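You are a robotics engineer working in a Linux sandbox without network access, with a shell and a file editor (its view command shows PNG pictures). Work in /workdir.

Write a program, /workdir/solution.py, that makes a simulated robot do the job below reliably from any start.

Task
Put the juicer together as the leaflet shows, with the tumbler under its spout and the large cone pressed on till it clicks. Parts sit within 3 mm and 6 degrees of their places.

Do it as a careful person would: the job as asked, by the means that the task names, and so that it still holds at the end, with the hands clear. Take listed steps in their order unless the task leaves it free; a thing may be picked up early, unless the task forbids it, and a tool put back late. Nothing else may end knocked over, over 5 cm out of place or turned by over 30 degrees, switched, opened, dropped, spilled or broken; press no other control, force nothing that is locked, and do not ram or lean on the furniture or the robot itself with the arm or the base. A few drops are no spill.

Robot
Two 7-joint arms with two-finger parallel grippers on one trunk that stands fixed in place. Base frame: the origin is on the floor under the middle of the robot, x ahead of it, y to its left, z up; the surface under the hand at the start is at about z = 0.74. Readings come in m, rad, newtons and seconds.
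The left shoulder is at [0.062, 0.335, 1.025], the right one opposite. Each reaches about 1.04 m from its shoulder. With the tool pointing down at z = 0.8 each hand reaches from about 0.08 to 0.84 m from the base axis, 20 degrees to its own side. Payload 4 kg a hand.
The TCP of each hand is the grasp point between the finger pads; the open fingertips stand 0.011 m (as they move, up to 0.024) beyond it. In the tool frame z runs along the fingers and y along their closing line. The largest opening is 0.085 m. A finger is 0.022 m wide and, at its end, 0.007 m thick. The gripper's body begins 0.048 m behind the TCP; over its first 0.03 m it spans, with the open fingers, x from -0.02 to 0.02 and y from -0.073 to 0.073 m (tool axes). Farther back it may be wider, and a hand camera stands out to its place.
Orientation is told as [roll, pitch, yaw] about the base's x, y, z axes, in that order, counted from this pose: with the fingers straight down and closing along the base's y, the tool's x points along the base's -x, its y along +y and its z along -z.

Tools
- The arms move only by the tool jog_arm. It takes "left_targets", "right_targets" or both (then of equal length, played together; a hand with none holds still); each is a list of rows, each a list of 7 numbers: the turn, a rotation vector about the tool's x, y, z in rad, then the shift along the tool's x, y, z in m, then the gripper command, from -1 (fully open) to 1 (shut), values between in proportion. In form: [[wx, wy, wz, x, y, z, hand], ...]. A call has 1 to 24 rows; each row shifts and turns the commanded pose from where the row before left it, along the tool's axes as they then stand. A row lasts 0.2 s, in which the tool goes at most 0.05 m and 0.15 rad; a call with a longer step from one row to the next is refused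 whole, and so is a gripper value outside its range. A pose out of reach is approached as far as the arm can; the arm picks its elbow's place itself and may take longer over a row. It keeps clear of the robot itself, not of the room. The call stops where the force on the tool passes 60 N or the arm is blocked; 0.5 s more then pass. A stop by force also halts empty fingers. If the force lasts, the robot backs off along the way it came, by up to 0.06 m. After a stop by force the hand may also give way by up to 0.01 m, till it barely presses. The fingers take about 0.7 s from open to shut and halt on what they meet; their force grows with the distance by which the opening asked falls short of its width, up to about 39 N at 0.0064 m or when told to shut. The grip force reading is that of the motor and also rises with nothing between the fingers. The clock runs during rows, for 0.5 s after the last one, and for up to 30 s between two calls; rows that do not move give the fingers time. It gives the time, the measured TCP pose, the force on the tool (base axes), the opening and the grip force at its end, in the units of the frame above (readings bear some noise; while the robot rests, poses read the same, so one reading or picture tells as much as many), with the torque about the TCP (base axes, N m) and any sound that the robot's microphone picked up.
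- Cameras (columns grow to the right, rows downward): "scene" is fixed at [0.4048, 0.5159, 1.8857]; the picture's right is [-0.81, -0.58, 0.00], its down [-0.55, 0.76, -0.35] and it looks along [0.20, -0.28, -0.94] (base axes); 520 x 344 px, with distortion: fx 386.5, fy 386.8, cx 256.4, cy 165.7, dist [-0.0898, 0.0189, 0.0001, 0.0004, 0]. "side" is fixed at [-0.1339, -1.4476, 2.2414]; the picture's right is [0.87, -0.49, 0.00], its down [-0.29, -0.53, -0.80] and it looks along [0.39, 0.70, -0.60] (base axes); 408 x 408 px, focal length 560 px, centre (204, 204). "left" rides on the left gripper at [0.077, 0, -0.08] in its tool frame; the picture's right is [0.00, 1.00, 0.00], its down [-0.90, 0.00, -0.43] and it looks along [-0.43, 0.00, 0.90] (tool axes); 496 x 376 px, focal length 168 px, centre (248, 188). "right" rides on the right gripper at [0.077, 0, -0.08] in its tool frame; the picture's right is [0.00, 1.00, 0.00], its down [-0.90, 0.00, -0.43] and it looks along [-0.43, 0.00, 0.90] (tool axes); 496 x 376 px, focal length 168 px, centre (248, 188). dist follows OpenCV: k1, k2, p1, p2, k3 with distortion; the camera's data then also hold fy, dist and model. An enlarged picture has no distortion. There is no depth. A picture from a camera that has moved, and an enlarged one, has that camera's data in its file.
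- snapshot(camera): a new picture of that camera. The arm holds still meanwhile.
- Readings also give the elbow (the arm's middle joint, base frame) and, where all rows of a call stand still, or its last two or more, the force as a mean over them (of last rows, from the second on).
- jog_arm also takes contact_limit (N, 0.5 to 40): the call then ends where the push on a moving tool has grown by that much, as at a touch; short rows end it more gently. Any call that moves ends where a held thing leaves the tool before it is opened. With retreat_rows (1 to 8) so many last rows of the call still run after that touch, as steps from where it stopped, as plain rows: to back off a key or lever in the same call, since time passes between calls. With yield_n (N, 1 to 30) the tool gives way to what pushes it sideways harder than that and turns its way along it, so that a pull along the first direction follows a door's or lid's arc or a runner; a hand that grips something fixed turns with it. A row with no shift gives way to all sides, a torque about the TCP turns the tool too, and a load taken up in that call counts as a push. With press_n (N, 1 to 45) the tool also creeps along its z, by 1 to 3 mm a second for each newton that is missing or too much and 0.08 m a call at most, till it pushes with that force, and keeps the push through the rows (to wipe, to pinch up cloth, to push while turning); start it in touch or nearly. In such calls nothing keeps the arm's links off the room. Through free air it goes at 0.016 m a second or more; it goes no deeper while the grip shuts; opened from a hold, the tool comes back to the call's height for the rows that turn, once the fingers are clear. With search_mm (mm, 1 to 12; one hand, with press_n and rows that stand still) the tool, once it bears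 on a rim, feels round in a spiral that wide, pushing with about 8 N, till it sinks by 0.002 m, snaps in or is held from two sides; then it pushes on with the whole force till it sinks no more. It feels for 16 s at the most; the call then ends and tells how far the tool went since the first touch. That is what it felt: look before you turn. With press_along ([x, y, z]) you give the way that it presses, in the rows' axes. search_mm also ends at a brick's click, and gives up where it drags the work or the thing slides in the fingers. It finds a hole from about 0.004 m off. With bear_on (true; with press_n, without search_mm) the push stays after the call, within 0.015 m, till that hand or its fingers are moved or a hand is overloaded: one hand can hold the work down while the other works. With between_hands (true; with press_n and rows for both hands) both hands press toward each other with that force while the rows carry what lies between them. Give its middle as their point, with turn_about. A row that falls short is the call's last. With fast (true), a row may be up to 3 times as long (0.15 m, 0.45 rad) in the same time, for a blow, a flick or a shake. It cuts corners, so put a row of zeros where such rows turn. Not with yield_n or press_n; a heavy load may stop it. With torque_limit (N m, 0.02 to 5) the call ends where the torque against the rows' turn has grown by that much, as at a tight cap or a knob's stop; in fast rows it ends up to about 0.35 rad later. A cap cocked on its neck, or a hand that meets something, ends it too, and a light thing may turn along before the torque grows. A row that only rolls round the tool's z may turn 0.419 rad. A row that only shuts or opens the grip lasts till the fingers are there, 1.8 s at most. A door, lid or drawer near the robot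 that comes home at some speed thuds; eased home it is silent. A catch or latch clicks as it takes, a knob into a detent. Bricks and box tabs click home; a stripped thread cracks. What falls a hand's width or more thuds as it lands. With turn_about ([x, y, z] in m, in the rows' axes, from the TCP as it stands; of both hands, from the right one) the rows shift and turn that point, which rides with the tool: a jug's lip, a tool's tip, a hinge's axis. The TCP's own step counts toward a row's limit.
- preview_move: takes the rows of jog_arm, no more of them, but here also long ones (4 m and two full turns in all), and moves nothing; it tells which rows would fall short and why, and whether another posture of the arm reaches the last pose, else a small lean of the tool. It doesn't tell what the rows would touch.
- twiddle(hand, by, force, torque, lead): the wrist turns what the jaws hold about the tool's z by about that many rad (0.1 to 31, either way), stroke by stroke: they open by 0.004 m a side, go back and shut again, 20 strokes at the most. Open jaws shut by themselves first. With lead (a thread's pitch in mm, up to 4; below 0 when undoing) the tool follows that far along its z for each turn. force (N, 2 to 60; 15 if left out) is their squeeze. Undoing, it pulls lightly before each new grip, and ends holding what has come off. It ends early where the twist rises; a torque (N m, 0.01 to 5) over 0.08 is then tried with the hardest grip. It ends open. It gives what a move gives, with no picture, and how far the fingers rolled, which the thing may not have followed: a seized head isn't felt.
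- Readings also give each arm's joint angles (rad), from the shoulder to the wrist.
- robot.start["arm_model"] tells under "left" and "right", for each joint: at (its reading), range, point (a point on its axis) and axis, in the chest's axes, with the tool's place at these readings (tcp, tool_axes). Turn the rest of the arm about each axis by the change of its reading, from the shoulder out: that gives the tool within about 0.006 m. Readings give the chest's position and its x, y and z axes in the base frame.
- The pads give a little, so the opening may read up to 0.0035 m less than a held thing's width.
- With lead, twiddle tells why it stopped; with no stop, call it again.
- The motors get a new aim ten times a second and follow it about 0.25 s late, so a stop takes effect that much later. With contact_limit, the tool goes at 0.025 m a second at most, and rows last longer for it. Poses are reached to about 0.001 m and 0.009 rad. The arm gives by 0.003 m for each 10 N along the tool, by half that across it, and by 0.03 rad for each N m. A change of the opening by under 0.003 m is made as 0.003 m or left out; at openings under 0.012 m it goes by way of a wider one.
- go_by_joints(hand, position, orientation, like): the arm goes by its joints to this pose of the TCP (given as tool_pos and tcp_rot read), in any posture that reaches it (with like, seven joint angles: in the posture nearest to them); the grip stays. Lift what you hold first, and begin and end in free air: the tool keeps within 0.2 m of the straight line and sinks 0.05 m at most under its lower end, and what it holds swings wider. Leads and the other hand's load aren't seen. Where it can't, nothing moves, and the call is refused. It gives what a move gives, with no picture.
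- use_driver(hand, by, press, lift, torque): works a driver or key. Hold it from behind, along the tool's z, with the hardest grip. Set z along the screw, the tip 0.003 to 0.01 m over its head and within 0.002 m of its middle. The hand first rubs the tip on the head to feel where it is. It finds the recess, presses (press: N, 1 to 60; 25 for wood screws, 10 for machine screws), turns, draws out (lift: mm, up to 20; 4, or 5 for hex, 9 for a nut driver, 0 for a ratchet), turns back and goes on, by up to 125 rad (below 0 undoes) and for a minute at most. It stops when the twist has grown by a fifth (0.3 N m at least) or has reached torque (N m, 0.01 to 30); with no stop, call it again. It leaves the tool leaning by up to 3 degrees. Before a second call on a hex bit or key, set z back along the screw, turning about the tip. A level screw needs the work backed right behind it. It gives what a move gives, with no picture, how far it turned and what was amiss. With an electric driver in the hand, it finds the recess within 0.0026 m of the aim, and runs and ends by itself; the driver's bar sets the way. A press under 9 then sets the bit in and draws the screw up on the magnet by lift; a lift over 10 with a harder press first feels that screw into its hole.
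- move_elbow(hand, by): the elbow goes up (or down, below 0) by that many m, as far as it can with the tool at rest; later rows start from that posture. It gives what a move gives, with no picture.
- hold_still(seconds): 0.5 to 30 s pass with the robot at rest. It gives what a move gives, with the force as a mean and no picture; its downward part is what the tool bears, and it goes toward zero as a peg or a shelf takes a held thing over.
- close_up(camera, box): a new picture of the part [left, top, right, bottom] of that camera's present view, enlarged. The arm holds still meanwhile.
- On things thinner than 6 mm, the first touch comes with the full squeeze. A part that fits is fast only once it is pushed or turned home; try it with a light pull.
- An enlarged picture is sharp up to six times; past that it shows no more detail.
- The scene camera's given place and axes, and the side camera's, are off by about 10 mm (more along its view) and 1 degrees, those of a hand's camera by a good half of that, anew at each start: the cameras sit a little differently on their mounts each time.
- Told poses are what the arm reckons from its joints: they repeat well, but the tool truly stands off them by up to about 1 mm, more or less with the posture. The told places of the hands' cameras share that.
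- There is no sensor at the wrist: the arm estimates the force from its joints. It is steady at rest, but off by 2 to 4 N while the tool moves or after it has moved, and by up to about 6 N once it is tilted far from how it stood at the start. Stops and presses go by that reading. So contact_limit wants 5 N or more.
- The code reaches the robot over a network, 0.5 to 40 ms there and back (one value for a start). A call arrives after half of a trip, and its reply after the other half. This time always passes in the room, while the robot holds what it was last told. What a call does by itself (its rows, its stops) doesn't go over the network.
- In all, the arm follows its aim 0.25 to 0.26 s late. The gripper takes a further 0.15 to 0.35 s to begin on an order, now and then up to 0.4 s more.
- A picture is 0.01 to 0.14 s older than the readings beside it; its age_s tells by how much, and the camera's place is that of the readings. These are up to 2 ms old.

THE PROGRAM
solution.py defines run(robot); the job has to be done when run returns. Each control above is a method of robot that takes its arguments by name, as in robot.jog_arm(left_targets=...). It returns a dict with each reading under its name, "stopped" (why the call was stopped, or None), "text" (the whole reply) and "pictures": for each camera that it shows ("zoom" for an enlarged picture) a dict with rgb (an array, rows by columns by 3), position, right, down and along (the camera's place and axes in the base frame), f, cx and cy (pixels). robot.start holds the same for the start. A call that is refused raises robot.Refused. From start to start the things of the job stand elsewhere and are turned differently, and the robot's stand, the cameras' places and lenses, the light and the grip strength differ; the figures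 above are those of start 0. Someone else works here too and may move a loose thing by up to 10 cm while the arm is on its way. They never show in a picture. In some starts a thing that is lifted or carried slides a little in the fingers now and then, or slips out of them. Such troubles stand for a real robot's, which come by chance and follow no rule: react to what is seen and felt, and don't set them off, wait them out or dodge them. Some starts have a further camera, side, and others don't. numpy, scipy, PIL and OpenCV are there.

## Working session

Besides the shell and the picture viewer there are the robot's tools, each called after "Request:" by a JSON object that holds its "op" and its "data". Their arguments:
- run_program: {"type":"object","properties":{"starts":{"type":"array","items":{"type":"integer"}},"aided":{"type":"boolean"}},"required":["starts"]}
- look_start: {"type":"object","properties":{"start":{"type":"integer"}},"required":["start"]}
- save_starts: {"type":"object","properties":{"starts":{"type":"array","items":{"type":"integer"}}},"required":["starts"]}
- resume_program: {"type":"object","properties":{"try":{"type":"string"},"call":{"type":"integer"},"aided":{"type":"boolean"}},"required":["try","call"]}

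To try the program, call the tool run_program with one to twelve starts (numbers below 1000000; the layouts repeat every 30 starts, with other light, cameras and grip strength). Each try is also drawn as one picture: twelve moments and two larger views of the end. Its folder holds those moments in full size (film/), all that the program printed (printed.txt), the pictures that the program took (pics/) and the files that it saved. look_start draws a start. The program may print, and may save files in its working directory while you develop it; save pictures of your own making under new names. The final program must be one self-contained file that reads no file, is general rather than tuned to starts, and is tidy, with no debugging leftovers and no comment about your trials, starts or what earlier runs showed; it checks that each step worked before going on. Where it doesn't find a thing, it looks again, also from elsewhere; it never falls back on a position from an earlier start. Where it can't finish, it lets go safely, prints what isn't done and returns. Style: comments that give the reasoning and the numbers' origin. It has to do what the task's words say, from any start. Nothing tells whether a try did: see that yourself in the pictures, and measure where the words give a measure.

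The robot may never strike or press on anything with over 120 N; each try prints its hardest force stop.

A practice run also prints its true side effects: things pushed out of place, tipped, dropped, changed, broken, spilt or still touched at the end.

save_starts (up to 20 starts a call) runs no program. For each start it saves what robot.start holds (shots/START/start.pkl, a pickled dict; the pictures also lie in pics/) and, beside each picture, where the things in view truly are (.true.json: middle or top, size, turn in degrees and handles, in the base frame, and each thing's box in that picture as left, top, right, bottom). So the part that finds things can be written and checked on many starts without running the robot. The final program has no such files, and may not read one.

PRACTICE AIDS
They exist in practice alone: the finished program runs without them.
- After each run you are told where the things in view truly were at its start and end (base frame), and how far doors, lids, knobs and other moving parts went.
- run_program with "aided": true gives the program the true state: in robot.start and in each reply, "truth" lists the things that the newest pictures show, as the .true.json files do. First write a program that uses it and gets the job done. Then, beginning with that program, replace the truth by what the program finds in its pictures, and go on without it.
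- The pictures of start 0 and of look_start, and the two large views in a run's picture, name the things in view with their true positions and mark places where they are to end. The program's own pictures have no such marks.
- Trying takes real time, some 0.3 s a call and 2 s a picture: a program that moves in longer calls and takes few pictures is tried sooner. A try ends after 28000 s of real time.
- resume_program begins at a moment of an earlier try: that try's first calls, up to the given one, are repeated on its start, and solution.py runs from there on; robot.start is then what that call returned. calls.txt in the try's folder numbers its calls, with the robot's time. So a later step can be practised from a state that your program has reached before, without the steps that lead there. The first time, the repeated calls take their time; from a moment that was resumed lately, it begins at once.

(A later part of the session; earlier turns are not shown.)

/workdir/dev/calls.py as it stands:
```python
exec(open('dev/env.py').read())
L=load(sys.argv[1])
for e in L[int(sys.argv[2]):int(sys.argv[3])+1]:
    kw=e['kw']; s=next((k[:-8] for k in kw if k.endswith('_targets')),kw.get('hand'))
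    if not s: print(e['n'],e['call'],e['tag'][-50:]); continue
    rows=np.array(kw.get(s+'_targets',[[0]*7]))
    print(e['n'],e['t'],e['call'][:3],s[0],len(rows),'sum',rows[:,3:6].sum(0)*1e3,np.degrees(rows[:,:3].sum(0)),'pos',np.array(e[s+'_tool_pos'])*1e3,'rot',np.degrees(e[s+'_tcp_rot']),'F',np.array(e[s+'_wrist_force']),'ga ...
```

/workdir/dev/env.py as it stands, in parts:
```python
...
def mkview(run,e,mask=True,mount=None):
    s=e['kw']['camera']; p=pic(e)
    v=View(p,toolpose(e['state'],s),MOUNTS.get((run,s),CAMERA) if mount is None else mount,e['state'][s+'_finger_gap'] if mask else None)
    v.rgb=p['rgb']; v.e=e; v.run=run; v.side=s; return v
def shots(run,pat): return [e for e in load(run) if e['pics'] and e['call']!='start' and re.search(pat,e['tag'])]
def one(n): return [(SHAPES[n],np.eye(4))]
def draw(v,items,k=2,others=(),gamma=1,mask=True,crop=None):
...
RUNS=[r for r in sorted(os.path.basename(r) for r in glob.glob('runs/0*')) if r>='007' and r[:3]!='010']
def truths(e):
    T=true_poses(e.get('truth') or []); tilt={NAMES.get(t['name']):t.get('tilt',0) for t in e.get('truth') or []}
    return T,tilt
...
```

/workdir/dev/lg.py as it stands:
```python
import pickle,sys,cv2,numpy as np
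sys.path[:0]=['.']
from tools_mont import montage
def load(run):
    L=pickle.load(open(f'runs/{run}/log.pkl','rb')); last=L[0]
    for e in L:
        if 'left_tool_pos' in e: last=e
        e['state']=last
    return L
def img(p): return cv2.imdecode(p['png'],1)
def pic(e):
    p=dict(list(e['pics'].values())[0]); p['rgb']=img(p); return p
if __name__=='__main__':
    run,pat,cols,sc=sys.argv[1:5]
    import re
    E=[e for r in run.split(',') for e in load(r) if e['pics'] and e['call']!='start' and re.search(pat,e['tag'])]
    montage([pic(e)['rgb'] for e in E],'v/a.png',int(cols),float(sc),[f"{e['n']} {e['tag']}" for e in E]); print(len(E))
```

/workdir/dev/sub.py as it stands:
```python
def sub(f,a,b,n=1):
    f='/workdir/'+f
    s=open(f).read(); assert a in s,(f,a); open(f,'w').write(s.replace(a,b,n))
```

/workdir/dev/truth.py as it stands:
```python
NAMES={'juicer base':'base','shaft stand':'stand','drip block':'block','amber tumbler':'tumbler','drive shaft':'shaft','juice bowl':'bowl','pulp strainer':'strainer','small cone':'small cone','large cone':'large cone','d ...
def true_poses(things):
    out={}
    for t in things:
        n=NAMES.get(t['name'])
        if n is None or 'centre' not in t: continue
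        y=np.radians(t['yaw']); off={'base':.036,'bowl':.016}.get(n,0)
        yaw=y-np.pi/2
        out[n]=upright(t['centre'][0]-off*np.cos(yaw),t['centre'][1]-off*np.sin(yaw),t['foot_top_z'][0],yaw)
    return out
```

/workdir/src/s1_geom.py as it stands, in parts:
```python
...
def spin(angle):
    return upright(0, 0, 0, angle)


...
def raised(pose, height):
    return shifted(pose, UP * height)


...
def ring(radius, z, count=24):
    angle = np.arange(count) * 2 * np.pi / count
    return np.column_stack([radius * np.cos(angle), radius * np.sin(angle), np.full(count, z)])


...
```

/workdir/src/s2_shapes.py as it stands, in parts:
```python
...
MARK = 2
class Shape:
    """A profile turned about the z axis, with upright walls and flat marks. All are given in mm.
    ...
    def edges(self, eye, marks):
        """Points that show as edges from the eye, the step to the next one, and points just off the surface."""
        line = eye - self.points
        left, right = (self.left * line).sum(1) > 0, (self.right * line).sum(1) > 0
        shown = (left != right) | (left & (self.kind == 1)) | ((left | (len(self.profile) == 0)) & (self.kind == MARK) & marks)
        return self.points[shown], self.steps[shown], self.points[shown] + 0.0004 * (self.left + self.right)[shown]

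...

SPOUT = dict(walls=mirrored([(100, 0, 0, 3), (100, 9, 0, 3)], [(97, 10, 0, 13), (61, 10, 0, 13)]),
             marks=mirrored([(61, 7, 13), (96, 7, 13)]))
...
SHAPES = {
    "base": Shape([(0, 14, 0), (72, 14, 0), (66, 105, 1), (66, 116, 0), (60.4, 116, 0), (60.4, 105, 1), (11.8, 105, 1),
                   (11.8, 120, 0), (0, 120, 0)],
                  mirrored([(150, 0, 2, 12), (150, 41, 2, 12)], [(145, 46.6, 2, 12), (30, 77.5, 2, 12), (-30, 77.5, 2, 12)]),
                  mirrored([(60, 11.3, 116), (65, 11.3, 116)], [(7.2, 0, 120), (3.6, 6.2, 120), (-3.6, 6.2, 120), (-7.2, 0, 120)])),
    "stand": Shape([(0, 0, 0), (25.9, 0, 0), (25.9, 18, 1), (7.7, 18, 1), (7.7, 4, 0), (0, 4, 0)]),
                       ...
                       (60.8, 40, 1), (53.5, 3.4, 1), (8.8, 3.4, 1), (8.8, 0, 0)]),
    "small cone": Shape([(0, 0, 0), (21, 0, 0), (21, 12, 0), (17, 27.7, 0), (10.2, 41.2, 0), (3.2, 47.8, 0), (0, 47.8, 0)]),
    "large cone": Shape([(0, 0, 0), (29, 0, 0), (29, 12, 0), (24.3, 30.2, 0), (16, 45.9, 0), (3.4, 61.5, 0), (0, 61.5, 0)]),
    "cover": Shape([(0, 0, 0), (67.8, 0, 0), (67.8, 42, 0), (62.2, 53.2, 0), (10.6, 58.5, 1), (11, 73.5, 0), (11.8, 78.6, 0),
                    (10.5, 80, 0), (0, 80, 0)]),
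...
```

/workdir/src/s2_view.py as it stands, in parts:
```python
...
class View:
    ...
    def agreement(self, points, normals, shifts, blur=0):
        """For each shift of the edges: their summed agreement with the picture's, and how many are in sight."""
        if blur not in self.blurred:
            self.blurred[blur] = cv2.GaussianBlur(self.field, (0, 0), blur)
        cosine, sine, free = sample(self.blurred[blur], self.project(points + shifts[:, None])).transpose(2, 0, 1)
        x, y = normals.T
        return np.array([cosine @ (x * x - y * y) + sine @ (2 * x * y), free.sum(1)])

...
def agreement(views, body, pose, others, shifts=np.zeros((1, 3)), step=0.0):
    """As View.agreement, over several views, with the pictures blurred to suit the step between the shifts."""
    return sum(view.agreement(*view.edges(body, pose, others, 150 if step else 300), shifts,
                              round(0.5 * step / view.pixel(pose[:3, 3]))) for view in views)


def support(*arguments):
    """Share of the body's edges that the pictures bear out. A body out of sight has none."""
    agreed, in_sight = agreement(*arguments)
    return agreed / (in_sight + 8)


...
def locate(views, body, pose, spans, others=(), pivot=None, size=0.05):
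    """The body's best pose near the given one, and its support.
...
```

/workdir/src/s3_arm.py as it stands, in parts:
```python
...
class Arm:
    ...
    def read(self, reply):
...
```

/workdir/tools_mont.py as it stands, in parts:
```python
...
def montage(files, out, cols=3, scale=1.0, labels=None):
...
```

Request:
{"op": "run_program", "data": {"starts": [2,4], "aided": true}}

```text
start 2: the program ran to its end; ended at 465 s after 327 calls; force stops 0; side effects: none; picture: runs/014_start2/film.png
truly, at the start (base frame, m): juicer base middle [0.671, 0.075, 0.8], turned -95.0 degrees; drip block middle [0.49, -0.015, 0.748], turned 29.0 degrees; amber tumbler middle [0.574, -0.263, 0.774], turned -75.0 degrees; drive shaft middle [0.468, -0.165, 0.777], turned -101.0 degrees; juice bowl middle [0.735, 0.264, 0.764], turned -118.0 degrees; pulp strainer middle [0.717, -0.096, 0.76], turned -93.0 degrees; small cone middle [0.412, 0.292, 0.764], turned -115.0 degrees; dust cover middle [0.747, 0.469, 0.78], turned -35.0 degrees; large cone middle [0.7, -0.254, 0.771], turned 33.0 degrees; shaft stand middle [0.468, -0.165, 0.749], turned -101.0 degrees
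truly, at the end (base frame, m): juicer base middle [0.671, 0.075, 0.8], turned -95.0 degrees; drip block middle [0.597, 0.082, 0.762], turned 86.0 degrees; amber tumbler middle [0.597, 0.081, 0.804], turned -49.0 degrees; drive shaft middle [0.707, 0.072, 0.878], turned -94.0 degrees; juice bowl middle [0.69, 0.073, 0.869], turned -93.0 degrees; pulp strainer middle [0.706, 0.072, 0.89], turned -85.0 degrees; small cone middle [0.706, 0.073, 0.9], turned 146.0 degrees; dust cover middle [0.706, 0.073, 0.936], turned -69.0 degrees; large cone middle [0.706, 0.073, 0.907], turned 102.0 degrees

start 4: the program ran to its end; ended at 238 s after 159 calls; force stops 0; side effects: none; picture: runs/014_start4/film.png
truly, at the start (base frame, m): juicer base middle [0.622, -0.004, 0.8], turned -93.0 degrees; drip block middle [0.429, 0.0, 0.748], turned -79.0 degrees; amber tumbler middle [0.602, -0.164, 0.774], turned -102.0 degrees; drive shaft middle [0.612, -0.325, 0.777], turned -94.0 degrees; juice bowl middle [0.692, 0.183, 0.764], turned -120.0 degrees; pulp strainer middle [0.744, -0.191, 0.76], turned -12.0 degrees; small cone middle [0.434, 0.227, 0.764], turned -104.0 degrees; dust cover middle [0.687, 0.392, 0.78], turned 24.0 degrees; large cone middle [0.44, -0.209, 0.771], turned -162.0 degrees; shaft stand middle [0.612, -0.325, 0.749], turned -94.0 degrees
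truly, at the end (base frame, m): juicer base middle [0.622, -0.004, 0.8], turned -93.0 degrees; drip block middle [0.549, 0.0, 0.762], turned 86.0 degrees; amber tumbler middle [0.548, 0.001, 0.804], turned -91.0 degrees; drive shaft middle [0.658, -0.006, 0.878], turned -94.0 degrees; juice bowl middle [0.642, -0.005, 0.869], turned -96.0 degrees; pulp strainer middle [0.744, -0.191, 0.76], turned -12.0 degrees; small cone middle [0.434, 0.227, 0.764], turned -104.0 degrees; dust cover middle [0.687, 0.392, 0.78], turned 24.0 degrees; large cone middle [0.44, -0.209, 0.771], turned -162.0 degrees; shaft stand middle [0.612, -0.325, 0.749], turned -94.0 degrees
Stopped: the left arm did not arrive: out of reach. Not in place: strainer, small cone, large cone, cover
```

```bash
cd /workdir && tail -n +12 runs/014_start2/trace.txt | cut -c1-140; tail -22 runs/014_start4/trace.txt | cut -c1-140
```

```text
  29   42.7  examine base
  32   69.3    fit measure base 0.69 tilt 0.0/0 err [-1.0  0.9  0.0] yaw 0.6 moved [-0.7  1.0  0.0]
  32   69.3  install ======== block
  32   69.3    examine block
  34   74.3      fit measure block 0.87 tilt 0.0/0 err [-0.2  1.0  0.0] yaw -0.2 moved [-0.6  1.6  0.0]
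  34   74.3    misfit 47.64 
  34   74.3    examine base
  38   86.2      fit measure base 0.81 tilt 0.0/0 err [-1.0  0.4  0.0] yaw 0.5 moved [ 0.1 -0.6  0.0]
  38   86.2    take right lean -10
  41   91.0      fit measure block 0.91 tilt 0.0/0 err [-0.4  0.3  0.0] yaw -0.2 moved [-0.3 -0.7  0.0]
  47   95.7      fit measure block 0.92 tilt 0.0/0 err [-0.6  0.4  0.0] yaw -0.2 moved [-0.1  0.1  0.0]
  50   99.3      fit check_hold block 0.90 tilt 0.1/0 err [-0.6  0.5  0.2] yaw -0.2 moved [-0.2 -0.0  0.0]
  50   99.3    take gap 53.9
  50   99.3    seat 
  52  104.3      fit check_hold block 0.91 tilt 0.1/0 err [-0.1 -0.0  0.1] yaw -0.6 moved [0.0 0.0 0.0]
  53  104.3      work_in TRUE rel [111.3  -0.4  34.0] yaw -179 tilt 0
  58  110.0        lower -0.1 F [-0.2  3.6  0.8]
  58  110.0      work_in [-0.0  0.3 -0.1]
  62  114.8    examine block
  65  116.7      fit sight_juicer base 0.75 tilt 0.0/0 err [-0.2  0.4  0.0] yaw 0.6 moved [0.8 0.1 0.0]
  65  116.7      fit measure block 0.88 tilt 0.0/0 err [-0.4 -0.2  0.0] yaw -0.1 moved [0.3 0.5 0.0]
  65  116.7    misfit 0.28 TRUE rel [110.3  -0.5  14.0] yaw -179 tilt 0
  65  116.7  install ======== tumbler
  65  116.7    examine tumbler
  68  126.6      fit measure tumbler 0.92 tilt 0.0/0 err [0.4 0.7 0.0] moved [-0.3  2.1  0.0]
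  68  126.6    misfit 114.72 
  68  126.6    take right lean 10
  71  130.7      fit measure tumbler 0.91 tilt 0.0/0 err [-0.1  1.0  0.0] moved [-0.5  0.3  0.0]
  77  135.8      fit measure tumbler 0.86 tilt 0.0/0 err [-0.3  0.9  0.0] moved [-0.2 -0.1  0.0]
  80  138.6      fit check_hold tumbler 0.83 tilt 0.0/0 err [-0.6 -0.0 -0.5] moved [ 0.1 -0.5  0.0]
  80  138.6    take gap 51.7
  80  138.6    seat 
  84  145.7      fit check_hold tumbler 0.74 tilt 0.2/0 err [-0.6  0.0  0.2] moved [0.0 0.0 0.0]
  85  145.7      fit sight_juicer base 0.67 tilt 0.0/0 err [-1.9  0.3  0.0] yaw 0.5 moved [-1.8 -0.2  0.0]
  85  145.7      work_in TRUE rel [108.2   0.3  47.0] yaw 46 tilt 0
  90  151.5        lower 0.0 F [-2.7  1.3  0.7]
  90  151.5      work_in [1.3 0.4 0.0]
  94  156.6    examine tumbler
  97  158.1      fit sight_juicer base 0.77 tilt 0.0/0 err [-1.2  0.6  0.0] yaw 0.3 moved [0.7 0.2 0.0]
  97  158.1      fit measure tumbler 0.92 tilt 0.0/0 err [-0.5  0.3  0.0] moved [1.1 0.1 0.0]
  97  158.1    misfit 0.17 TRUE rel [110.2   0.5  30.0] yaw 46 tilt 0
  97  158.1  install ======== shaft
  97  158.1    examine shaft
  97  158.1      examine stand
 100  168.0        fit measure stand 0.75 tilt 0.0/0 err [-0.9  0.4  0.0] moved [-0.4  0.2  0.0]
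 103  170.4      fit measure shaft 0.75 tilt 0.0/0 err [-1.0  0.5  0.0] yaw -0.0 moved [-0.0  0.0  0.0]
 103  170.4    misfit 112.16 
 103  170.4    examine base
 106  177.6      fit measure base 0.69 tilt 0.0/0 err [-1.2  1.3  0.0] yaw 0.6 moved [-0.0  0.9  0.0]
 106  177.6    take left lean 15
 110  182.5      fit measure shaft 0.77 tilt 0.0/0 err [-0.4  1.2  0.0] yaw -0.0 moved [0.6 0.7 0.0]
 116  187.4      fit measure shaft 0.83 tilt 0.0/0 err [0.1 1.1 0.0] yaw -0.0 moved [ 0.4 -0.0  0.0]
 119  190.6      fit check_hold shaft 0.68 tilt 0.0/0 err [ 0.5  0.8 -0.2] yaw -0.0 moved [-0.3 -0.1  0.0]
 119  190.6    take gap 12.1
 119  190.6    seat 
 121  195.6      fit check_hold shaft 0.44 tilt 0.2/0 err [-0.0  0.1  0.3] yaw -0.1 moved [0.0 0.0 0.0]
 122  195.6      fit sight_juicer base 0.58 tilt 0.0/0 err [-0.1  0.3  0.0] yaw 0.6 moved [ 1.1 -1.0  0.0]
 122  195.6      work_in TRUE rel [  2.0  -2.0 135.0] yaw 1 tilt 0
 127  202.5        lower 0.2 F [0.1 0.2 2.2]
 127  202.5      work_in [-0.1  0.5  0.2]
 131  208.1    examine shaft
 134  209.4      fit sight_juicer base 0.68 tilt 0.0/0 err [-1.2  0.9  0.0] yaw 0.6 moved [-1.1  0.6  0.0]
 134  209.4      fit measure shaft 0.76 tilt 0.0/0 err [-0.6  1.2  0.0] yaw -0.5 moved [-0.4  0.6  0.0]
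 134  209.4    misfit 0.23 TRUE rel [ -0.1  -0.1 105.0] yaw 1 tilt 0
 134  209.4  install ======== bowl
 134  209.4    examine bowl
 136  212.0      fit measure bowl 0.78 tilt 0.0/0 err [-0.5  0.4  0.0] yaw 0.1 moved [-0.5  0.8  0.0]
 136  212.0    misfit 62.93 
 136  212.0    take left lean 15
 139  214.9      fit measure bowl 0.78 tilt 0.0/0 err [-0.5  0.5  0.0] yaw 0.1 moved [-0.0  0.0  0.0]
 145  219.9      fit measure bowl 0.69 tilt 0.0/0 err [-0.3  0.7  0.0] yaw 0.1 moved [0.2 0.2 0.0]
 148  222.7      fit check_hold bowl 0.68 tilt 0.2/0 err [-0.9  1.2 -0.1] yaw 0.1 moved [-0.0  0.0  0.0]
 148  222.7    take gap 31.9
 148  222.7    seat 
 150  227.2      fit check_hold bowl 0.65 tilt 0.5/0 err [-0.2  0.6  0.5] yaw 0.5 moved [-0.0  0.0  0.0]
 151  227.2      work_in TRUE rel [  0.9   0.3 186.0] yaw 0 tilt 0
 157  237.8        lower 0.0 F [0.4 0.1 1.4]
 157  237.8      work_in [ 0.5 -0.2  0.0]
 161  242.9    examine bowl
 163  244.0      fit sight_juicer base 0.60 tilt 0.0/0 err [-1.4  1.2  0.0] yaw 0.6 moved [-0.2  0.3  0.0]
 163  244.0      fit measure bowl 0.77 tilt 0.0/0 err [-0.7  1.2  0.0] yaw -0.2 moved [-0.5  0.1  0.0]
 163  244.0    misfit 0.20 TRUE rel [  0.9  -0.2 105.0] yaw 2 tilt 0
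 163  244.0  install ======== strainer
 163  244.0    examine strainer
 166  247.8      fit measure strainer 0.79 tilt 0.0/0 err [0.2 0.7 0.0] moved [-0.4 -0.4  0.0]
 166  247.8    misfit 56.36 
 166  247.8    take left lean 20
 169  253.3      fit measure strainer 0.76 tilt 0.0/0 err [0.3 1.0 0.0] moved [0.1 0.2 0.0]
 175  258.3      fit measure strainer 0.77 tilt 0.0/0 err [0.2 1.1 0.0] moved [-0.2  0.2  0.0]
 178  260.7      fit check_hold strainer 0.75 tilt 0.6/0 err [-0.3  1.0 -0.1] moved [ 2.3 -2.9  0.3]
 178  260.7    take gap 4.0
 178  260.7    seat 
 180  265.2      fit check_hold strainer 0.72 tilt 0.3/0 err [-0.1  1.0 -0.8] moved [ 0.1 -0.0  0.0]
 181  265.2      work_in TRUE rel [ -0.1  -0.1 186.0] yaw 9 tilt 0
 186  273.5        lower -0.6 F [-0.5  0.8  2.4]
 186  273.5      work_in [-0.2 -0.9 -0.6]
 190  278.9    examine strainer
 192  280.9      fit measure strainer 0.75 tilt 0.0/0 err [-0.3  0.9  0.0] moved [-0.8 -0.5  0.0]
 192  280.9    misfit 0.31 TRUE rel [  1.9   0.0 130.0] yaw 10 tilt 0
 192  280.9  install ======== small cone
 192  280.9    examine small cone
 194  284.4      fit measure small cone 0.87 tilt 0.0/0 err [-0.8  0.8  0.0] yaw 25.0 moved [0.2 2.0 0.0]
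 194  284.4    misfit 122.36 
 194  284.4    take left lean 15
 198  292.5      fit measure small cone 0.84 tilt 0.0/0 err [-1.0  0.3  0.0] yaw 25.0 moved [-0.1 -0.5  0.0]
 204  297.6      fit measure small cone 0.62 tilt 0.0/0 err [-0.8  0.5  0.0] yaw 25.0 moved [0.1 0.2 0.0]
 207  300.5      fit check_hold small cone 0.56 tilt 0.1/0 err [-0.3  0.9  0.3] yaw 25.0 moved [-0.0  0.2  0.0]
 207  300.5    take gap 41.6
 207  300.5    seat 
 210  306.9      fit check_hold small cone 0.52 tilt 0.3/0 err [-0.7  1.1 -0.1] yaw 24.7 moved [-0.0  0.1  0.0]
 211  306.9      work_in TRUE rel [  2.0  -1.0 186.0] yaw -144 tilt 0
 213  310.6        lower 32.7 F [0.5 2.0 2.1]
 218  315.2        lower 32.4 F [-1.1  0.7  1.5]
 223  320.4        lower 32.7 F [-0.5 -0.3  2.2]
 228  328.1        lower -0.3 F [ 0.9 -1.6  2.3]
 228  328.1      work_in [-0.2  0.4 -0.3]
 232  333.6    examine small cone
 235  334.8      fit sight_juicer base 0.72 tilt 0.0/0 err [-1.1  0.8  0.0] yaw 0.6 moved [ 0.4 -0.3  0.0]
 235  334.8      fit measure small cone 0.84 tilt 0.0/0 err [-0.2  1.4  0.0] yaw 25.0 moved [ 0.3 -0.0  0.0]
 235  334.8    misfit 0.12 TRUE rel [  0.9  -0.1 136.0] yaw -124 tilt 0
 235  334.8  install ======== large cone
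 235  334.8    examine large cone
 238  338.9      fit measure large cone 0.66 tilt 0.0/0 err [-0.2  1.6  0.0] moved [0.7 1.7 0.0]
 238  338.9    misfit 108.51 
 238  338.9    examine base
 242  348.9      fit measure base 0.73 tilt 0.0/0 err [-1.2  0.6  0.0] yaw 0.4 moved [-0.2 -0.3  0.0]
 242  348.9    take right lean 25
 246  353.5      fit measure large cone 0.87 tilt 0.0/0 err [-0.6  0.4  0.0] moved [-0.4 -1.1  0.0]
 251  358.6      fit measure large cone 0.51 tilt 0.0/0 err [-0.5  0.6  0.0] moved [0.2 0.1 0.0]
 254  361.5      fit check_hold large cone 0.51 tilt 0.0/0 err [-0.2  0.7 -0.5] moved [ 0.0 -0.0  0.0]
 254  361.5    take gap 56.3
 254  361.5    seat 
 256  367.1      fit check_hold large cone 0.41 tilt 0.3/0 err [-4.2 -0.5 -0.5] moved [-3.5 -0.4  0.0]
 258  368.1      fit check_hold large cone 0.41 tilt 0.2/0 err [-0.9  0.1 -0.2] moved [3.3 0.4 0.0]
 260  369.1      fit check_hold large cone 0.38 tilt 0.3/0 err [-3.9 -0.5 -0.5] moved [-3.1 -0.7  0.0]
 261  369.1      work_in TRUE rel [  1.9   0.0 200.0] yaw -162 tilt 0
 266  378.1        lower -0.6 F [0.5 1.4 0.6]
 266  378.1      work_in [ 0.2  1.0 -0.6]
 270  383.4    examine large cone
 273  385.8      fit sight_juicer base 0.73 tilt 0.0/0 err [-1.4 -0.1  0.0] yaw 0.5 moved [-0.2 -0.7  0.0]
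 273  385.8      fit measure large cone 0.64 tilt 4.0/0 err [-1.9  0.2 -2.2] moved [ 0.6  0.8 -2.2]
 273  385.8    misfit 0.67 TRUE rel [  1.0  -1.1 138.0] yaw -163 tilt 0
 273  385.8  click 
 289  407.6    HEARD snap
 291  410.9  click ok
 291  410.9  install ======== cover
 291  410.9    examine cover
 293  413.8      fit measure cover 0.52 tilt 0.0/0 err [-1.2  1.0  0.0] moved [0.1 0.9 0.0]
 293  413.8    misfit 133.34 
 293  413.8    examine base
 297  420.9      fit measure base 0.71 tilt 0.0/0 err [-0.7  1.4  0.0] yaw 0.5 moved [0.7 1.5 0.0]
 297  420.9    take left lean 20
 301  428.8      fit measure cover 0.67 tilt 0.0/0 err [-1.0  0.8  0.0] moved [ 0.2 -0.2  0.0]
 307  433.8      fit measure cover 0.71 tilt 0.0/0 err [-0.9  0.9  0.0] moved [0.1 0.1 0.0]
 310  435.9      fit check_hold cover 0.67 tilt 0.1/0 err [-0.7  1.0  0.5] moved [-0.1  0.4  0.0]
 310  435.9    take gap 24.0
 310  435.9    seat 
 314  444.2      fit check_hold cover 0.65 tilt 0.2/0 err [-0.0  0.2  0.4] moved [ 0.0 -0.1  0.0]
 315  444.2      work_in TRUE rel [ -0.9  -2.2 215.0] yaw 26 tilt 0
 320  454.3        lower -0.1 F [0.5 0.2 1.4]
 320  454.3      work_in [ 0.8  0.4 -0.1]
 324  459.9    examine cover
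 326  461.6      fit measure cover 0.72 tilt 1.1/0 err [ 0.1  1.3 -2.2] moved [ 0.7  1.0 -2.1]
 326  461.6    misfit 0.41 TRUE rel [  1.0  -1.1 156.0] yaw 26 tilt 0
 327  465.2  END real 663 cpu 39
 124  189.6      fit measure bowl 0.82 tilt 0.0/0 err [0.0 0.3 0.0] yaw 0.4 moved [-0.6 -1.4  0.0]
 124  189.6    misfit 62.81 
 124  189.6    examine base
 129  199.8      fit measure base 0.76 tilt 0.0/0 err [-0.3  0.6  0.0] yaw -0.5 moved [0.2 1.1 0.0]
 129  199.8    take left lean 15
 133  204.1      fit measure bowl 0.81 tilt 0.0/0 err [-0.2  1.0  0.0] yaw 0.4 moved [-0.2  0.7  0.0]
 139  209.1      fit measure bowl 0.78 tilt 0.0/0 err [0.1 1.0 0.0] yaw 0.4 moved [ 0.3 -0.1  0.0]
 142  211.4      fit check_hold bowl 0.76 tilt 0.1/0 err [-0.1  0.9 -0.0] yaw 0.4 moved [-0.0 -0.0  0.0]
 142  211.4    take gap 31.6
 142  211.4    seat 
 144  216.0      fit check_hold bowl 0.71 tilt 0.3/0 err [-0.3  0.9 -0.2] yaw 0.6 moved [-0.0  0.0  0.0]
 145  216.0      work_in TRUE rel [ -0.0   0.2 186.0] yaw -1 tilt 0
 151  226.8        lower -0.2 F [-0.1  0.0  1.0]
 151  226.8      work_in [ 0.3 -1.0 -0.2]
 155  232.1    examine bowl
 157  233.2      fit sight_juicer base 0.74 tilt 0.0/0 err [-0.4  0.4  0.0] yaw -0.5 moved [-0.1 -0.2  0.0]
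 157  233.2      fit measure bowl 0.84 tilt 0.0/0 err [-0.3  0.1  0.0] yaw 0.4 moved [ 0.0 -0.8  0.0]
 157  233.2    misfit 0.35 TRUE rel [ -0.0   0.8 105.0] yaw -3 tilt 0
 157  233.2  install ======== strainer
 157  233.2    examine strainer
 159  238.0      TROUBLE in confirm the left arm did not arrive: out of reach
 159  238.0  END real 322 cpu 31
```

```bash
cd /workdir && python dev/calls.py 014_start4 155 160 j; ls -l --time-style=full-iso runs/013_start2 runs/014_start2 runs/014_start4 | cut -c30-120; ls runs/014_start2/pics | wc -l; ls -l --time-style=full-iso runs/014_start2/pics | sed -n '2,3p;$p'; ls -l --time-style=full-iso runs/014_start4/pics | sed -n '2,3p;$p'; du -sh runs; df -h /workdir | tail -1
```

```text
155 232.1 jog l 1 sum [0.0 0.0 0.0] [0.0 0.0 0.0] pos [639.0   6.8 962.9] rot [  0.0  15.0 146.6] F [0.6 0.2 0.8] gap 0.0852 {}   [ 0.4  0.7 -0.2  1.1  0.1  1.1 -0.0]
156 233.2 jog l 3 sum [-27.8   9.8  -6.7] [ 1.3 10.1 -2.6] pos [610.1  14.7 960.5] rot [ -0.3  24.9 149.3] F [0.2 0.4 2.1] gap 0.0852 {}   [ 0.4  0.6 -0.2  1.5  0.2  0.7 -0.1]
157 close_up nstall:bowl/examine:bowl/confirm:bowl/measure:bowl
158 237.3 jog l 14 sum [-137.6 -444.5 -198.7] [ 10.6 -22.2 -51.2] pos [ 485.4  501.3 1084.9] rot [  -0.5    0.1 -159.4] F [ 0.2 -0.9  0.7] gap 0.0852 {}   [-0.3  0.3  0.1  1.3 -0.0  1.5  0.1]
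159 238.0 jog l 1 sum [0.0 0.0 0.0] [ 0.0  0.0 -0.0] pos [ 485.0  501.0 1084.8] rot [  -0.6    0.1 -159.5] F [ 0.6 -1.0  0.8] gap 0.0852 {}   [-0.3  0.3  0.1  1.3 -0.0  1.5  0.1]


054 1970-01-01 00:00:00.000000000 +0000 calls.txt
096 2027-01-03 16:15:42.847860941 +0000 film
094 1970-01-01 00:00:00.000000000 +0000 film.png
207 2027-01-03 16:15:25.407861724 +0000 log.pkl
096 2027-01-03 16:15:05.697874482 +0000 pics
137 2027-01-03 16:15:25.403861725 +0000 printed.txt
364 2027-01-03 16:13:07.431082646 +0000 solution.py
761 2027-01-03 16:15:25.403861725 +0000 trace.txt



6461 1970-01-01 00:00:00.000000000 +0000 calls.txt
4096 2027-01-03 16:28:06.815827530 +0000 film
9018 1970-01-01 00:00:00.000000000 +0000 film.png
5544 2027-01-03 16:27:41.555828665 +0000 log.pkl
4096 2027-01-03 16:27:37.896661680 +0000 pics
   0 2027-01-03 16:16:37.986280439 +0000 printed.txt
6480 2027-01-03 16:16:37.711070754 +0000 solution.py
1069 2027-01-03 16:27:41.531224356 +0000 trace.txt



3065 1970-01-01 00:00:00.000000000 +0000 calls.txt
4096 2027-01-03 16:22:17.959843197 +0000 film
3226 1970-01-01 00:00:00.000000000 +0000 film.png
9668 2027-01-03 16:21:57.331844124 +0000 log.pkl
4096 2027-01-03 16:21:51.668867411 +0000 pics
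 106 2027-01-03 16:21:57.321697772 +0000 printed.txt
6480 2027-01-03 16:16:34.832834273 +0000 solution.py
5982 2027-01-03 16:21:57.321697772 +0000 trace.txt
170
-rw-r--r-- 1 agent agent    192 1970-01-01 00:00:00.000000000 +0000 000_left.json
-rw-r--r-- 1 agent agent 307437 1970-01-01 00:00:00.000000000 +0000 000_left.png
-rw-r--r-- 1 agent agent 300318 1970-01-01 00:00:00.000000000 +0000 365_zoom.png
-rw-r--r-- 1 agent agent    193 1970-01-01 00:00:00.000000000 +0000 000_left.json
-rw-r--r-- 1 agent agent 248552 1970-01-01 00:00:00.000000000 +0000 000_left.png
-rw-r--r-- 1 agent agent 246048 1970-01-01 00:00:00.000000000 +0000 182_zoom.png
752M	runs
/dev/vda        252G  2.3G   79G   3% /
```

```bash
cd /workdir && cat >> dev/env.py <<'E'
def bview(run,e):
    return mkview(run,e,mount=e['mounts'][e['kw']['camera']])
E
cat > dev/ov.py <<'E'
# overlay of the belief (at the time of the NEXT picture or this one) on pictures: ov.py run n1,n2,... [part]
exec(open('dev/env.py').read())
run=sys.argv[1]; L=load(run); ims=[];lab=[]
E=[L[int(n)] for n in sys.argv[2].split(',')] if sys.argv[2][0].isdigit() else shots(run,sys.argv[2])
for e in E:
    v=bview(run,e); B={n:p for n,p in e['belief'].items() if p is not None}
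    names=sys.argv[3].split(',') if len(sys.argv)>3 else []
    im=draw(v,[(one(n),B[n]) for n in names if n in B],2,[(SHAPES[m],p) for m,p in B.items() if m not in names],.7,mask=bool(names))
    ims.append(cv2.resize(im,None,fx=.5,fy=.5,interpolation=cv2.INTER_AREA)); lab.append(f"{e['n']} {e['tag'][-40:]}")
montage(ims,'v/a.png',min(len(ims),3 if len(ims)<10 else 4),1 if len(ims)<10 else .8,lab)
E
python dev/ov.py 014_start2 194,204,210,238,246,251,256,258,273 'small cone,large cone'
```

```text
(no output)
```

View /workdir/v/a.png

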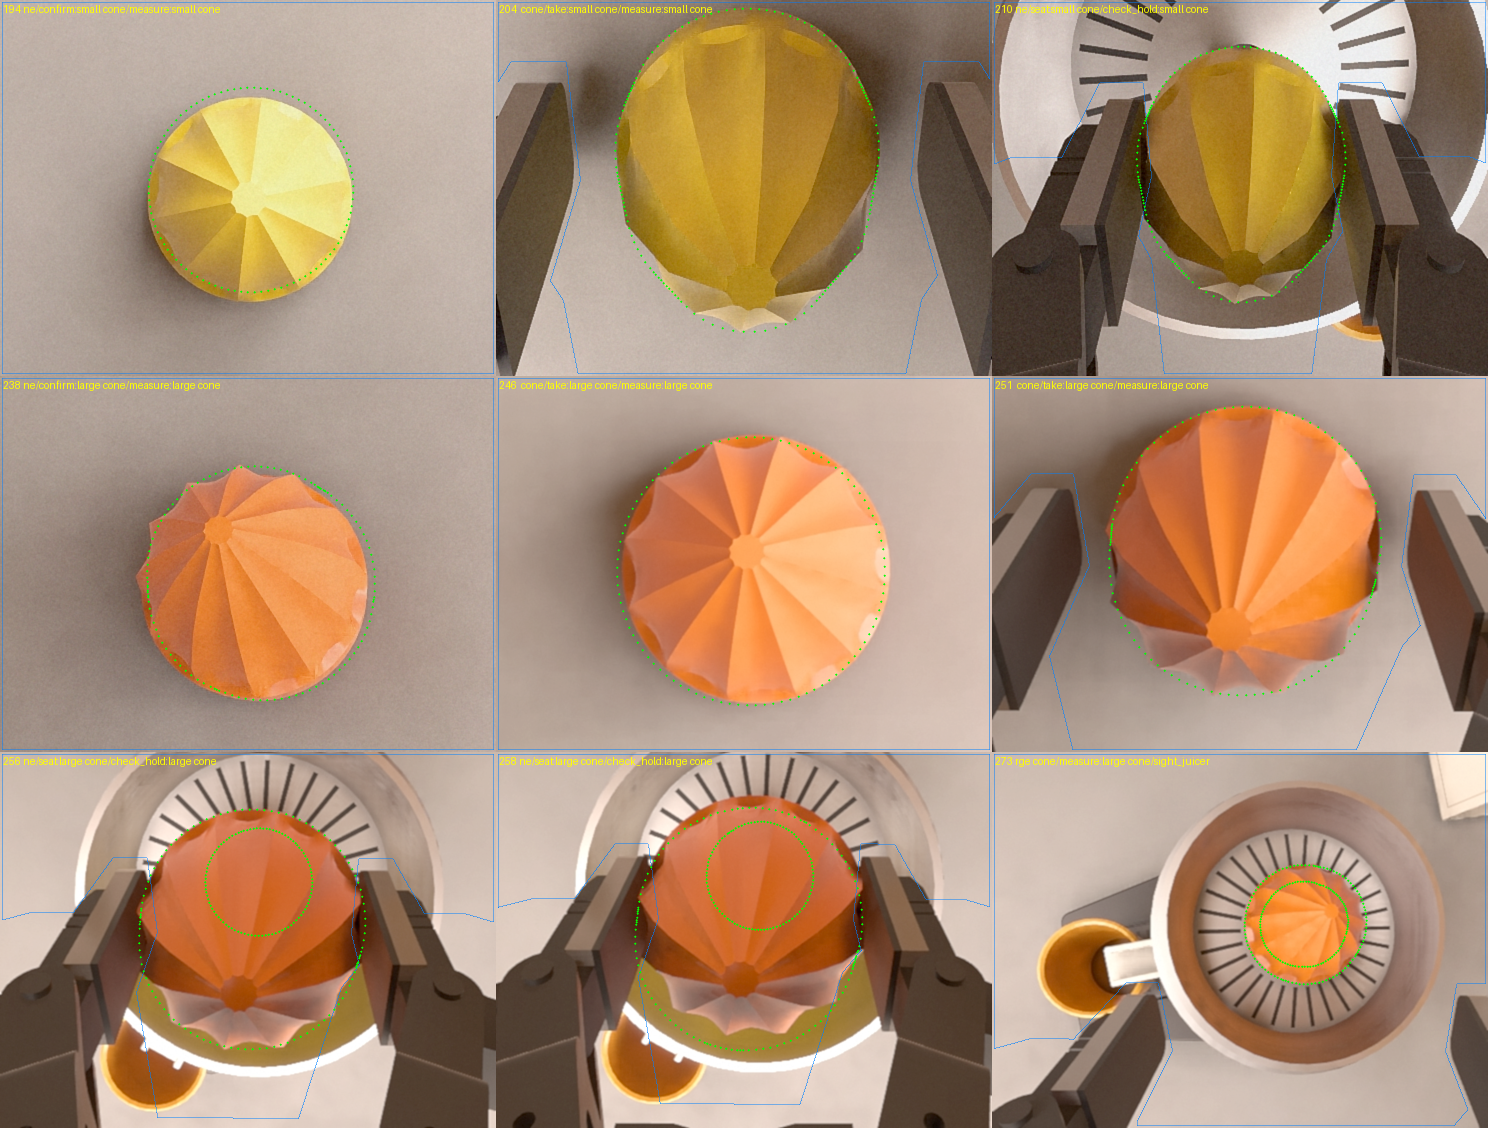

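```bash
cd /workdir && cat dev/tune.py | head -60; cat > dev/t10.py <<'E'
exec(open('dev/env.py').read())
def ribs(line,count,ph=0): return [[(r*np.cos(a),r*np.sin(a),z) for r,z in line] for a in ph+np.arange(count)*2*np.pi/count]
for n,c,line in (('small cone',9,[(21,12),(17,27.7),(10.2,41.2),(3.2,47.8)]),('large cone',12,[(29,12),(24.3,30.2),(16,45.9),(3.4,61.5)])):
    S=Shape(marks=ribs(line,c)); out=[]
    for run in RUNS:
        try: E=shots(run,'(pre|shape|measure:) ?'+n+'$')
        except Exception as x: continue
        for e in E[:3]:
            v=mkview(run,e) if 'mounts' not in e else bview(run,e); T=truths(e)[0]
            if n not in T: continue
            Q,sc=locate([v],one(n),T[n],[.003,.003,0,0,0,0])
            ph=np.radians(np.arange(-180/c,180/c,1.))
            s=[support([v],[(S,np.eye(4))],Q@spin(p),[(SHAPES[n],Q)])[0] for p in ph]
            out.append((np.degrees(ph[np.argmax(s)]),max(s)*100,np.median(s)*100))
    print(n); print(np.array(out).T.round().astype(int))
E
python dev/t10.py
```

```text
exec(open('dev/env.py').read())
def data(m):
    V=[]
    for run in RUNS:
        if run[:3] in('009',): continue
        k='shaft' if m=='stand' else m
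        pat=f'^(pre|shape) {k}$' if m!='base' else '^(shape base|base before (block|tumbler|shaft))'
        for e in shots(run,pat):
            T,tl=truths(e)
            if m in T and tl[m]<1 and not(run[:3]=='011' and m not in('base','bowl')):
                v=mkview(run,e); v.T=T; v.P=T[m].copy(); v.P[2,3]=.744 if m=='shaft' else TABLE; v.P0=v.P; V.append(v)
    return V
def tune(m,prof,fixed=(),its=4,reach=2.5,**kw):
    prof=np.array(prof,float); V=data(m); p0=prof.copy()
    for it in range(its):
        S=Shape(prof,**kw); body=[(S,np.eye(4))]; n=len(prof); rows=[];rhs=[];ws=[]; sc=[];dd=[]
        for v in V:
            O=oth(v.T,m); v.P=refine([v],body,v.P0,v.P0,np.array([.0006,.0006,.0002,.02*(m=='shaft'),.02*(m=='shaft'),.02]),np.zeros(6),O,.002)
            sc.append(support([v],body,v.P,O)[0]); dd.append(dpose(v.P0,v.P))
            pts,nr=v.edges(body,v.P,O); px=max(2,round(reach*1e-3*(1-.6*it/its)/v.pixel(v.P[:3,3])))
            f,tr=v.match(pts,nr,px); miss=((v.project(pts)-f)*nr).sum(1)
            q=apply(inv(v.P),pts)*1e3; rho=np.hypot(q[:,0],q[:,1]); rad=np.c_[q[:,:2]/rho[:,None],0*rho]
            if 'sides' in kw:
                N=apply(spin(kw.get('turn',0)+np.pi/kw['sides']),ring(1,0,kw['sides'])); rho=(q@N.T).max(1); rad=N[(q@N.T).argmax(1)]
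            rad=rad@v.P[:3,:3].T
            jr=((v.project(pts+1e-3*rad)-v.project(pts))*nr).sum(1); jz=((v.project(pts+1e-3*UP)-v.project(pts))*nr).sum(1)
            d=np.diff(prof[:,:2],axis=0); rel=np.c_[rho,q[:,2]][:,None]-prof[:-1,:2]; sh=np.clip((rel*d).sum(2)/(d*d).sum(1),0,1)
            dist=np.linalg.norm(rel-sh[...,None]*d,axis=2); k=dist.argmin(1); i=np.arange(len(k)); s=sh[i,k]
            J=np.zeros((len(k),n,2)); J[i,k]=np.c_[jr,jz]*(1-s)[:,None]; J[i,k+1]=np.c_[jr,jz]*s[:,None]
            mmpx=v.pixel(v.P[:3,3])*1e3
            rows.append(J.reshape(len(k),-1)*mmpx); rhs.append(miss*mmpx); ws.append(tr*(dist[i,k]<.3)/(1+(miss/(.5*px))**2))
        J=np.concatenate(rows); r=np.concatenate(rhs); w=np.concatenate(ws)
        lam=np.full((n,2),8.); lam[prof[:,0]==0,0]=1e9; lam[p0[:,1]==0,1]=1e9
        for i,j in fixed: lam[i,j]=1e9
        H=J.T@(J*w[:,None]); dx=-np.linalg.solve(H+np.diag(lam.ravel()),J.T@(w*r)).reshape(n,2)
        prof[:,:2]+=dx; prof[-1,1]=prof[-2,1] if prof[-1,0]==0 else prof[-1,1]
    dd=np.array(dd); print(m,len(V),'support',np.percentile(sc,[0,10,50]),'rms',np.sqrt((w*r*r).sum()/w.sum()).round(2),'pose sd',dd.std(0)[[0,1,2,5]])
    print('  ',[(round(float(a),1),round(float(b),1),int(c)) for a,b,c in prof]); print('   weight',np.diag(H).reshape(n,2)[:,0].round())
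if __name__=='__main__':
    tune('small cone',[(0,0,0),(21,0,0),(21,12,0),(17.5,27,0),(10.5,42,0),(3.5,48,0),(0,48,0)])
    tune('large cone',[(0,0,0),(29,0,0),(29,12,0),(25,29,0),(16,46,0),(3.5,62,0),(0,62,0)])
    tune('cover',[(0,0,0),(68,0,0),(68,44,0),(60,55,0),(10.8,58,0),(10.8,74,0),(12,77,0),(11,80,0),(0,80,0)],reach=4,its=6)
    tune('strainer',[(8.8,0,0),(55,0,0),(60,22,0),(69,22,0),(69,24,1),(63.5,24,0),(63.5,40,1),(60.7,40,1),(53.5,2,1),(8.8,2,1),(8.8,0,0)])
    tune('bowl',[(13.1,0,0),(58,0,0),(59,14,0),(68,48,1),(64.7,48,1),(55,6,1),(16.5,6,0),(16.5,22,1),(13.1,22,1),(13.1,0,0)])
    tune('tumbler',[(0,0,0),(23,0,0),(27,67,0),(26,68,1),(23.8,68,1),(20,5,1),(0,5,0)],reach=1.2)
    tune('stand',[(0,0,0),(26,0,0),(26,18,1),(7.6,18,1),(7.6,4,0),(0,4,0)])
    tune('base',[(0,12,0),(72,12,0),(65,105,1),(65,116,1),(60,116,1),(60,105,1),(12,105,0),(12,120,1),(0,120,0)])
small cone
[[-12   7   0  10  13 -20 -20 -20 -20 -20 -20 -13   4 -19   3   6  -2   3   5   8]
 [ 21  32  35  47  21   0   0   0   0   0   0  64  57  47  68  56  51  13  18  27]
 [ 13  26  11  31  17   0   0   0   0   0   0  39  36  34  44  38  32   7  10  13]]
large cone
[[  0   0   0   0   0 -15 -15 -15   1   1 -15   0   0   0   0   0   0   0   0   0]
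 [ 73  79  81  70  79   0   0   0  62   5   0  62  75  76  69  80  75  62  79  69]
 [ 20  22  20  21  20   0   0   0  55   3   0  42  40  33  45  37  32   9  13  15]]
```

```bash
cd /workdir && cat > dev/t10.py <<'E'
exec(open('dev/env.py').read())
from scipy.optimize import minimize
def ribs(line,count,ph=0): return [[(r*np.cos(a),r*np.sin(a),z) for r,z in line] for a in ph+np.arange(count)*2*np.pi/count]
for n,c,line in (('small cone',10,[(21,12),(17,27.7),(10.2,41.2),(3.2,47.8)]),('large cone',12,[(29,12),(24.3,30.2),(16,45.9),(3.4,61.5)])):
    S=Shape(marks=ribs(line,c)); out=[]; V=[]
    for run in RUNS:
        try: E=shots(run,'(pre|shape|measure:) ?'+n+'$')
        except Exception as x: continue
        for e in E[:3]:
            v=mkview(run,e) if 'mounts' not in e else bview(run,e); T=truths(e)[0]
            if n not in T: continue
            Q,sc=locate([v],one(n),T[n],[.003,.003,0,0,0,0])
            ph=np.radians(np.arange(-180/c,180/c,1.))
            s=[support([v],[(S,np.eye(4))],Q@spin(p),[(SHAPES[n],Q)])[0] for p in ph]
            out.append((np.degrees(ph[np.argmax(s)]),max(s)*100,np.median(s)*100))
            if max(s)>.4: v.Q=Q; V.append(v)
    print(n); print(np.array(out).T.round().astype(int))
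    # radius of the ridges at each height, by sweeping
    line=np.array(line); zs=np.arange(12,line[-1,1]+1,4.)
    for z in zs:
        r0=np.interp(z,line[:,1],line[:,0]); sl=(np.interp(z+.5,line[:,1],line[:,0])-np.interp(z-.5,line[:,1],line[:,0]))
        drs=np.arange(-3,3.1,.25); sc=[]
        for dr in drs:
            S=Shape(marks=ribs([(r0+dr-sl*1.5,z-1.5),(r0+dr+sl*1.5,z+1.5)],c))
            sc.append(sum(v.agreement(*v.edges([(S,np.eye(4))],v.Q,[(SHAPES[n],raised(v.Q,-.008))]),np.zeros((1,3)))[0,0] for v in V))
        print(f'  z {z:.0f} r {r0:.1f} best {r0+drs[np.argmax(sc)]:.1f} gain {max(sc)/sc[12]:.2f}',end=';')
    print()
E
python dev/t10.py
```

```text
small cone
[[  0   0   5   0   0 -18 -18 -18 -18 -18 -18   0   0   0   0   0   0   0   0   0]
 [ 73  82  26  77  80   0   0   0   0   0   0  70  84  81  80  75  81  73  71  52]
 [  6  16  12  25   8   0   0   0   0   0   0  41  32  25  43  35  25   1   4   9]]
  z 12 r 21.0 best 21.2 gain 1.01;  z 16 r 20.0 best 20.2 gain 1.03;  z 20 r 19.0 best 19.2 gain 1.16;  z 24 r 17.9 best 18.4 gain 1.21;  z 28 r 16.8 best 17.3 gain 1.09;  z 32 r 14.8 best 15.3 gain 1.09;  z 36 r 12.8 best 13.1 gain 1.04;  z 40 r 10.8 best 11.1 gain 1.01;  z 44 r 7.2 best 7.5 gain 1.01;  z 48 r 3.2 best 5.0 gain 1.33;
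large cone
[[  0   0   0   0   0 -15 -15 -15   1   1 -15   0   0   0   0   0   0   0   0   0]
 [ 73  79  81  70  79   0   0   0  62   5   0  62  75  76  69  80  75  62  79  69]
 [ 20  22  20  21  20   0   0   0  55   3   0  42  40  33  45  37  32   9  13  15]]
  z 12 r 29.0 best 29.0 gain 1.00;  z 16 r 28.0 best 28.2 gain 1.03;  z 20 r 26.9 best 27.7 gain 1.38;  z 24 r 25.9 best 26.7 gain 1.63;  z 28 r 24.9 best 25.9 gain 1.48;  z 32 r 23.3 best 23.8 gain 1.11;  z 36 r 21.2 best 22.0 gain 1.18;  z 40 r 19.1 best 19.9 gain 1.30;  z 44 r 17.0 best 17.3 gain 1.03;  z 48 r 14.3 best 14.8 gain 1.04;  z 52 r 11.1 best 11.6 gain 1.05;  z 56 r 7.8 best 8.1 gain 1.02;  z 60 r 4.6 best 4.9 gain 1.00;
```

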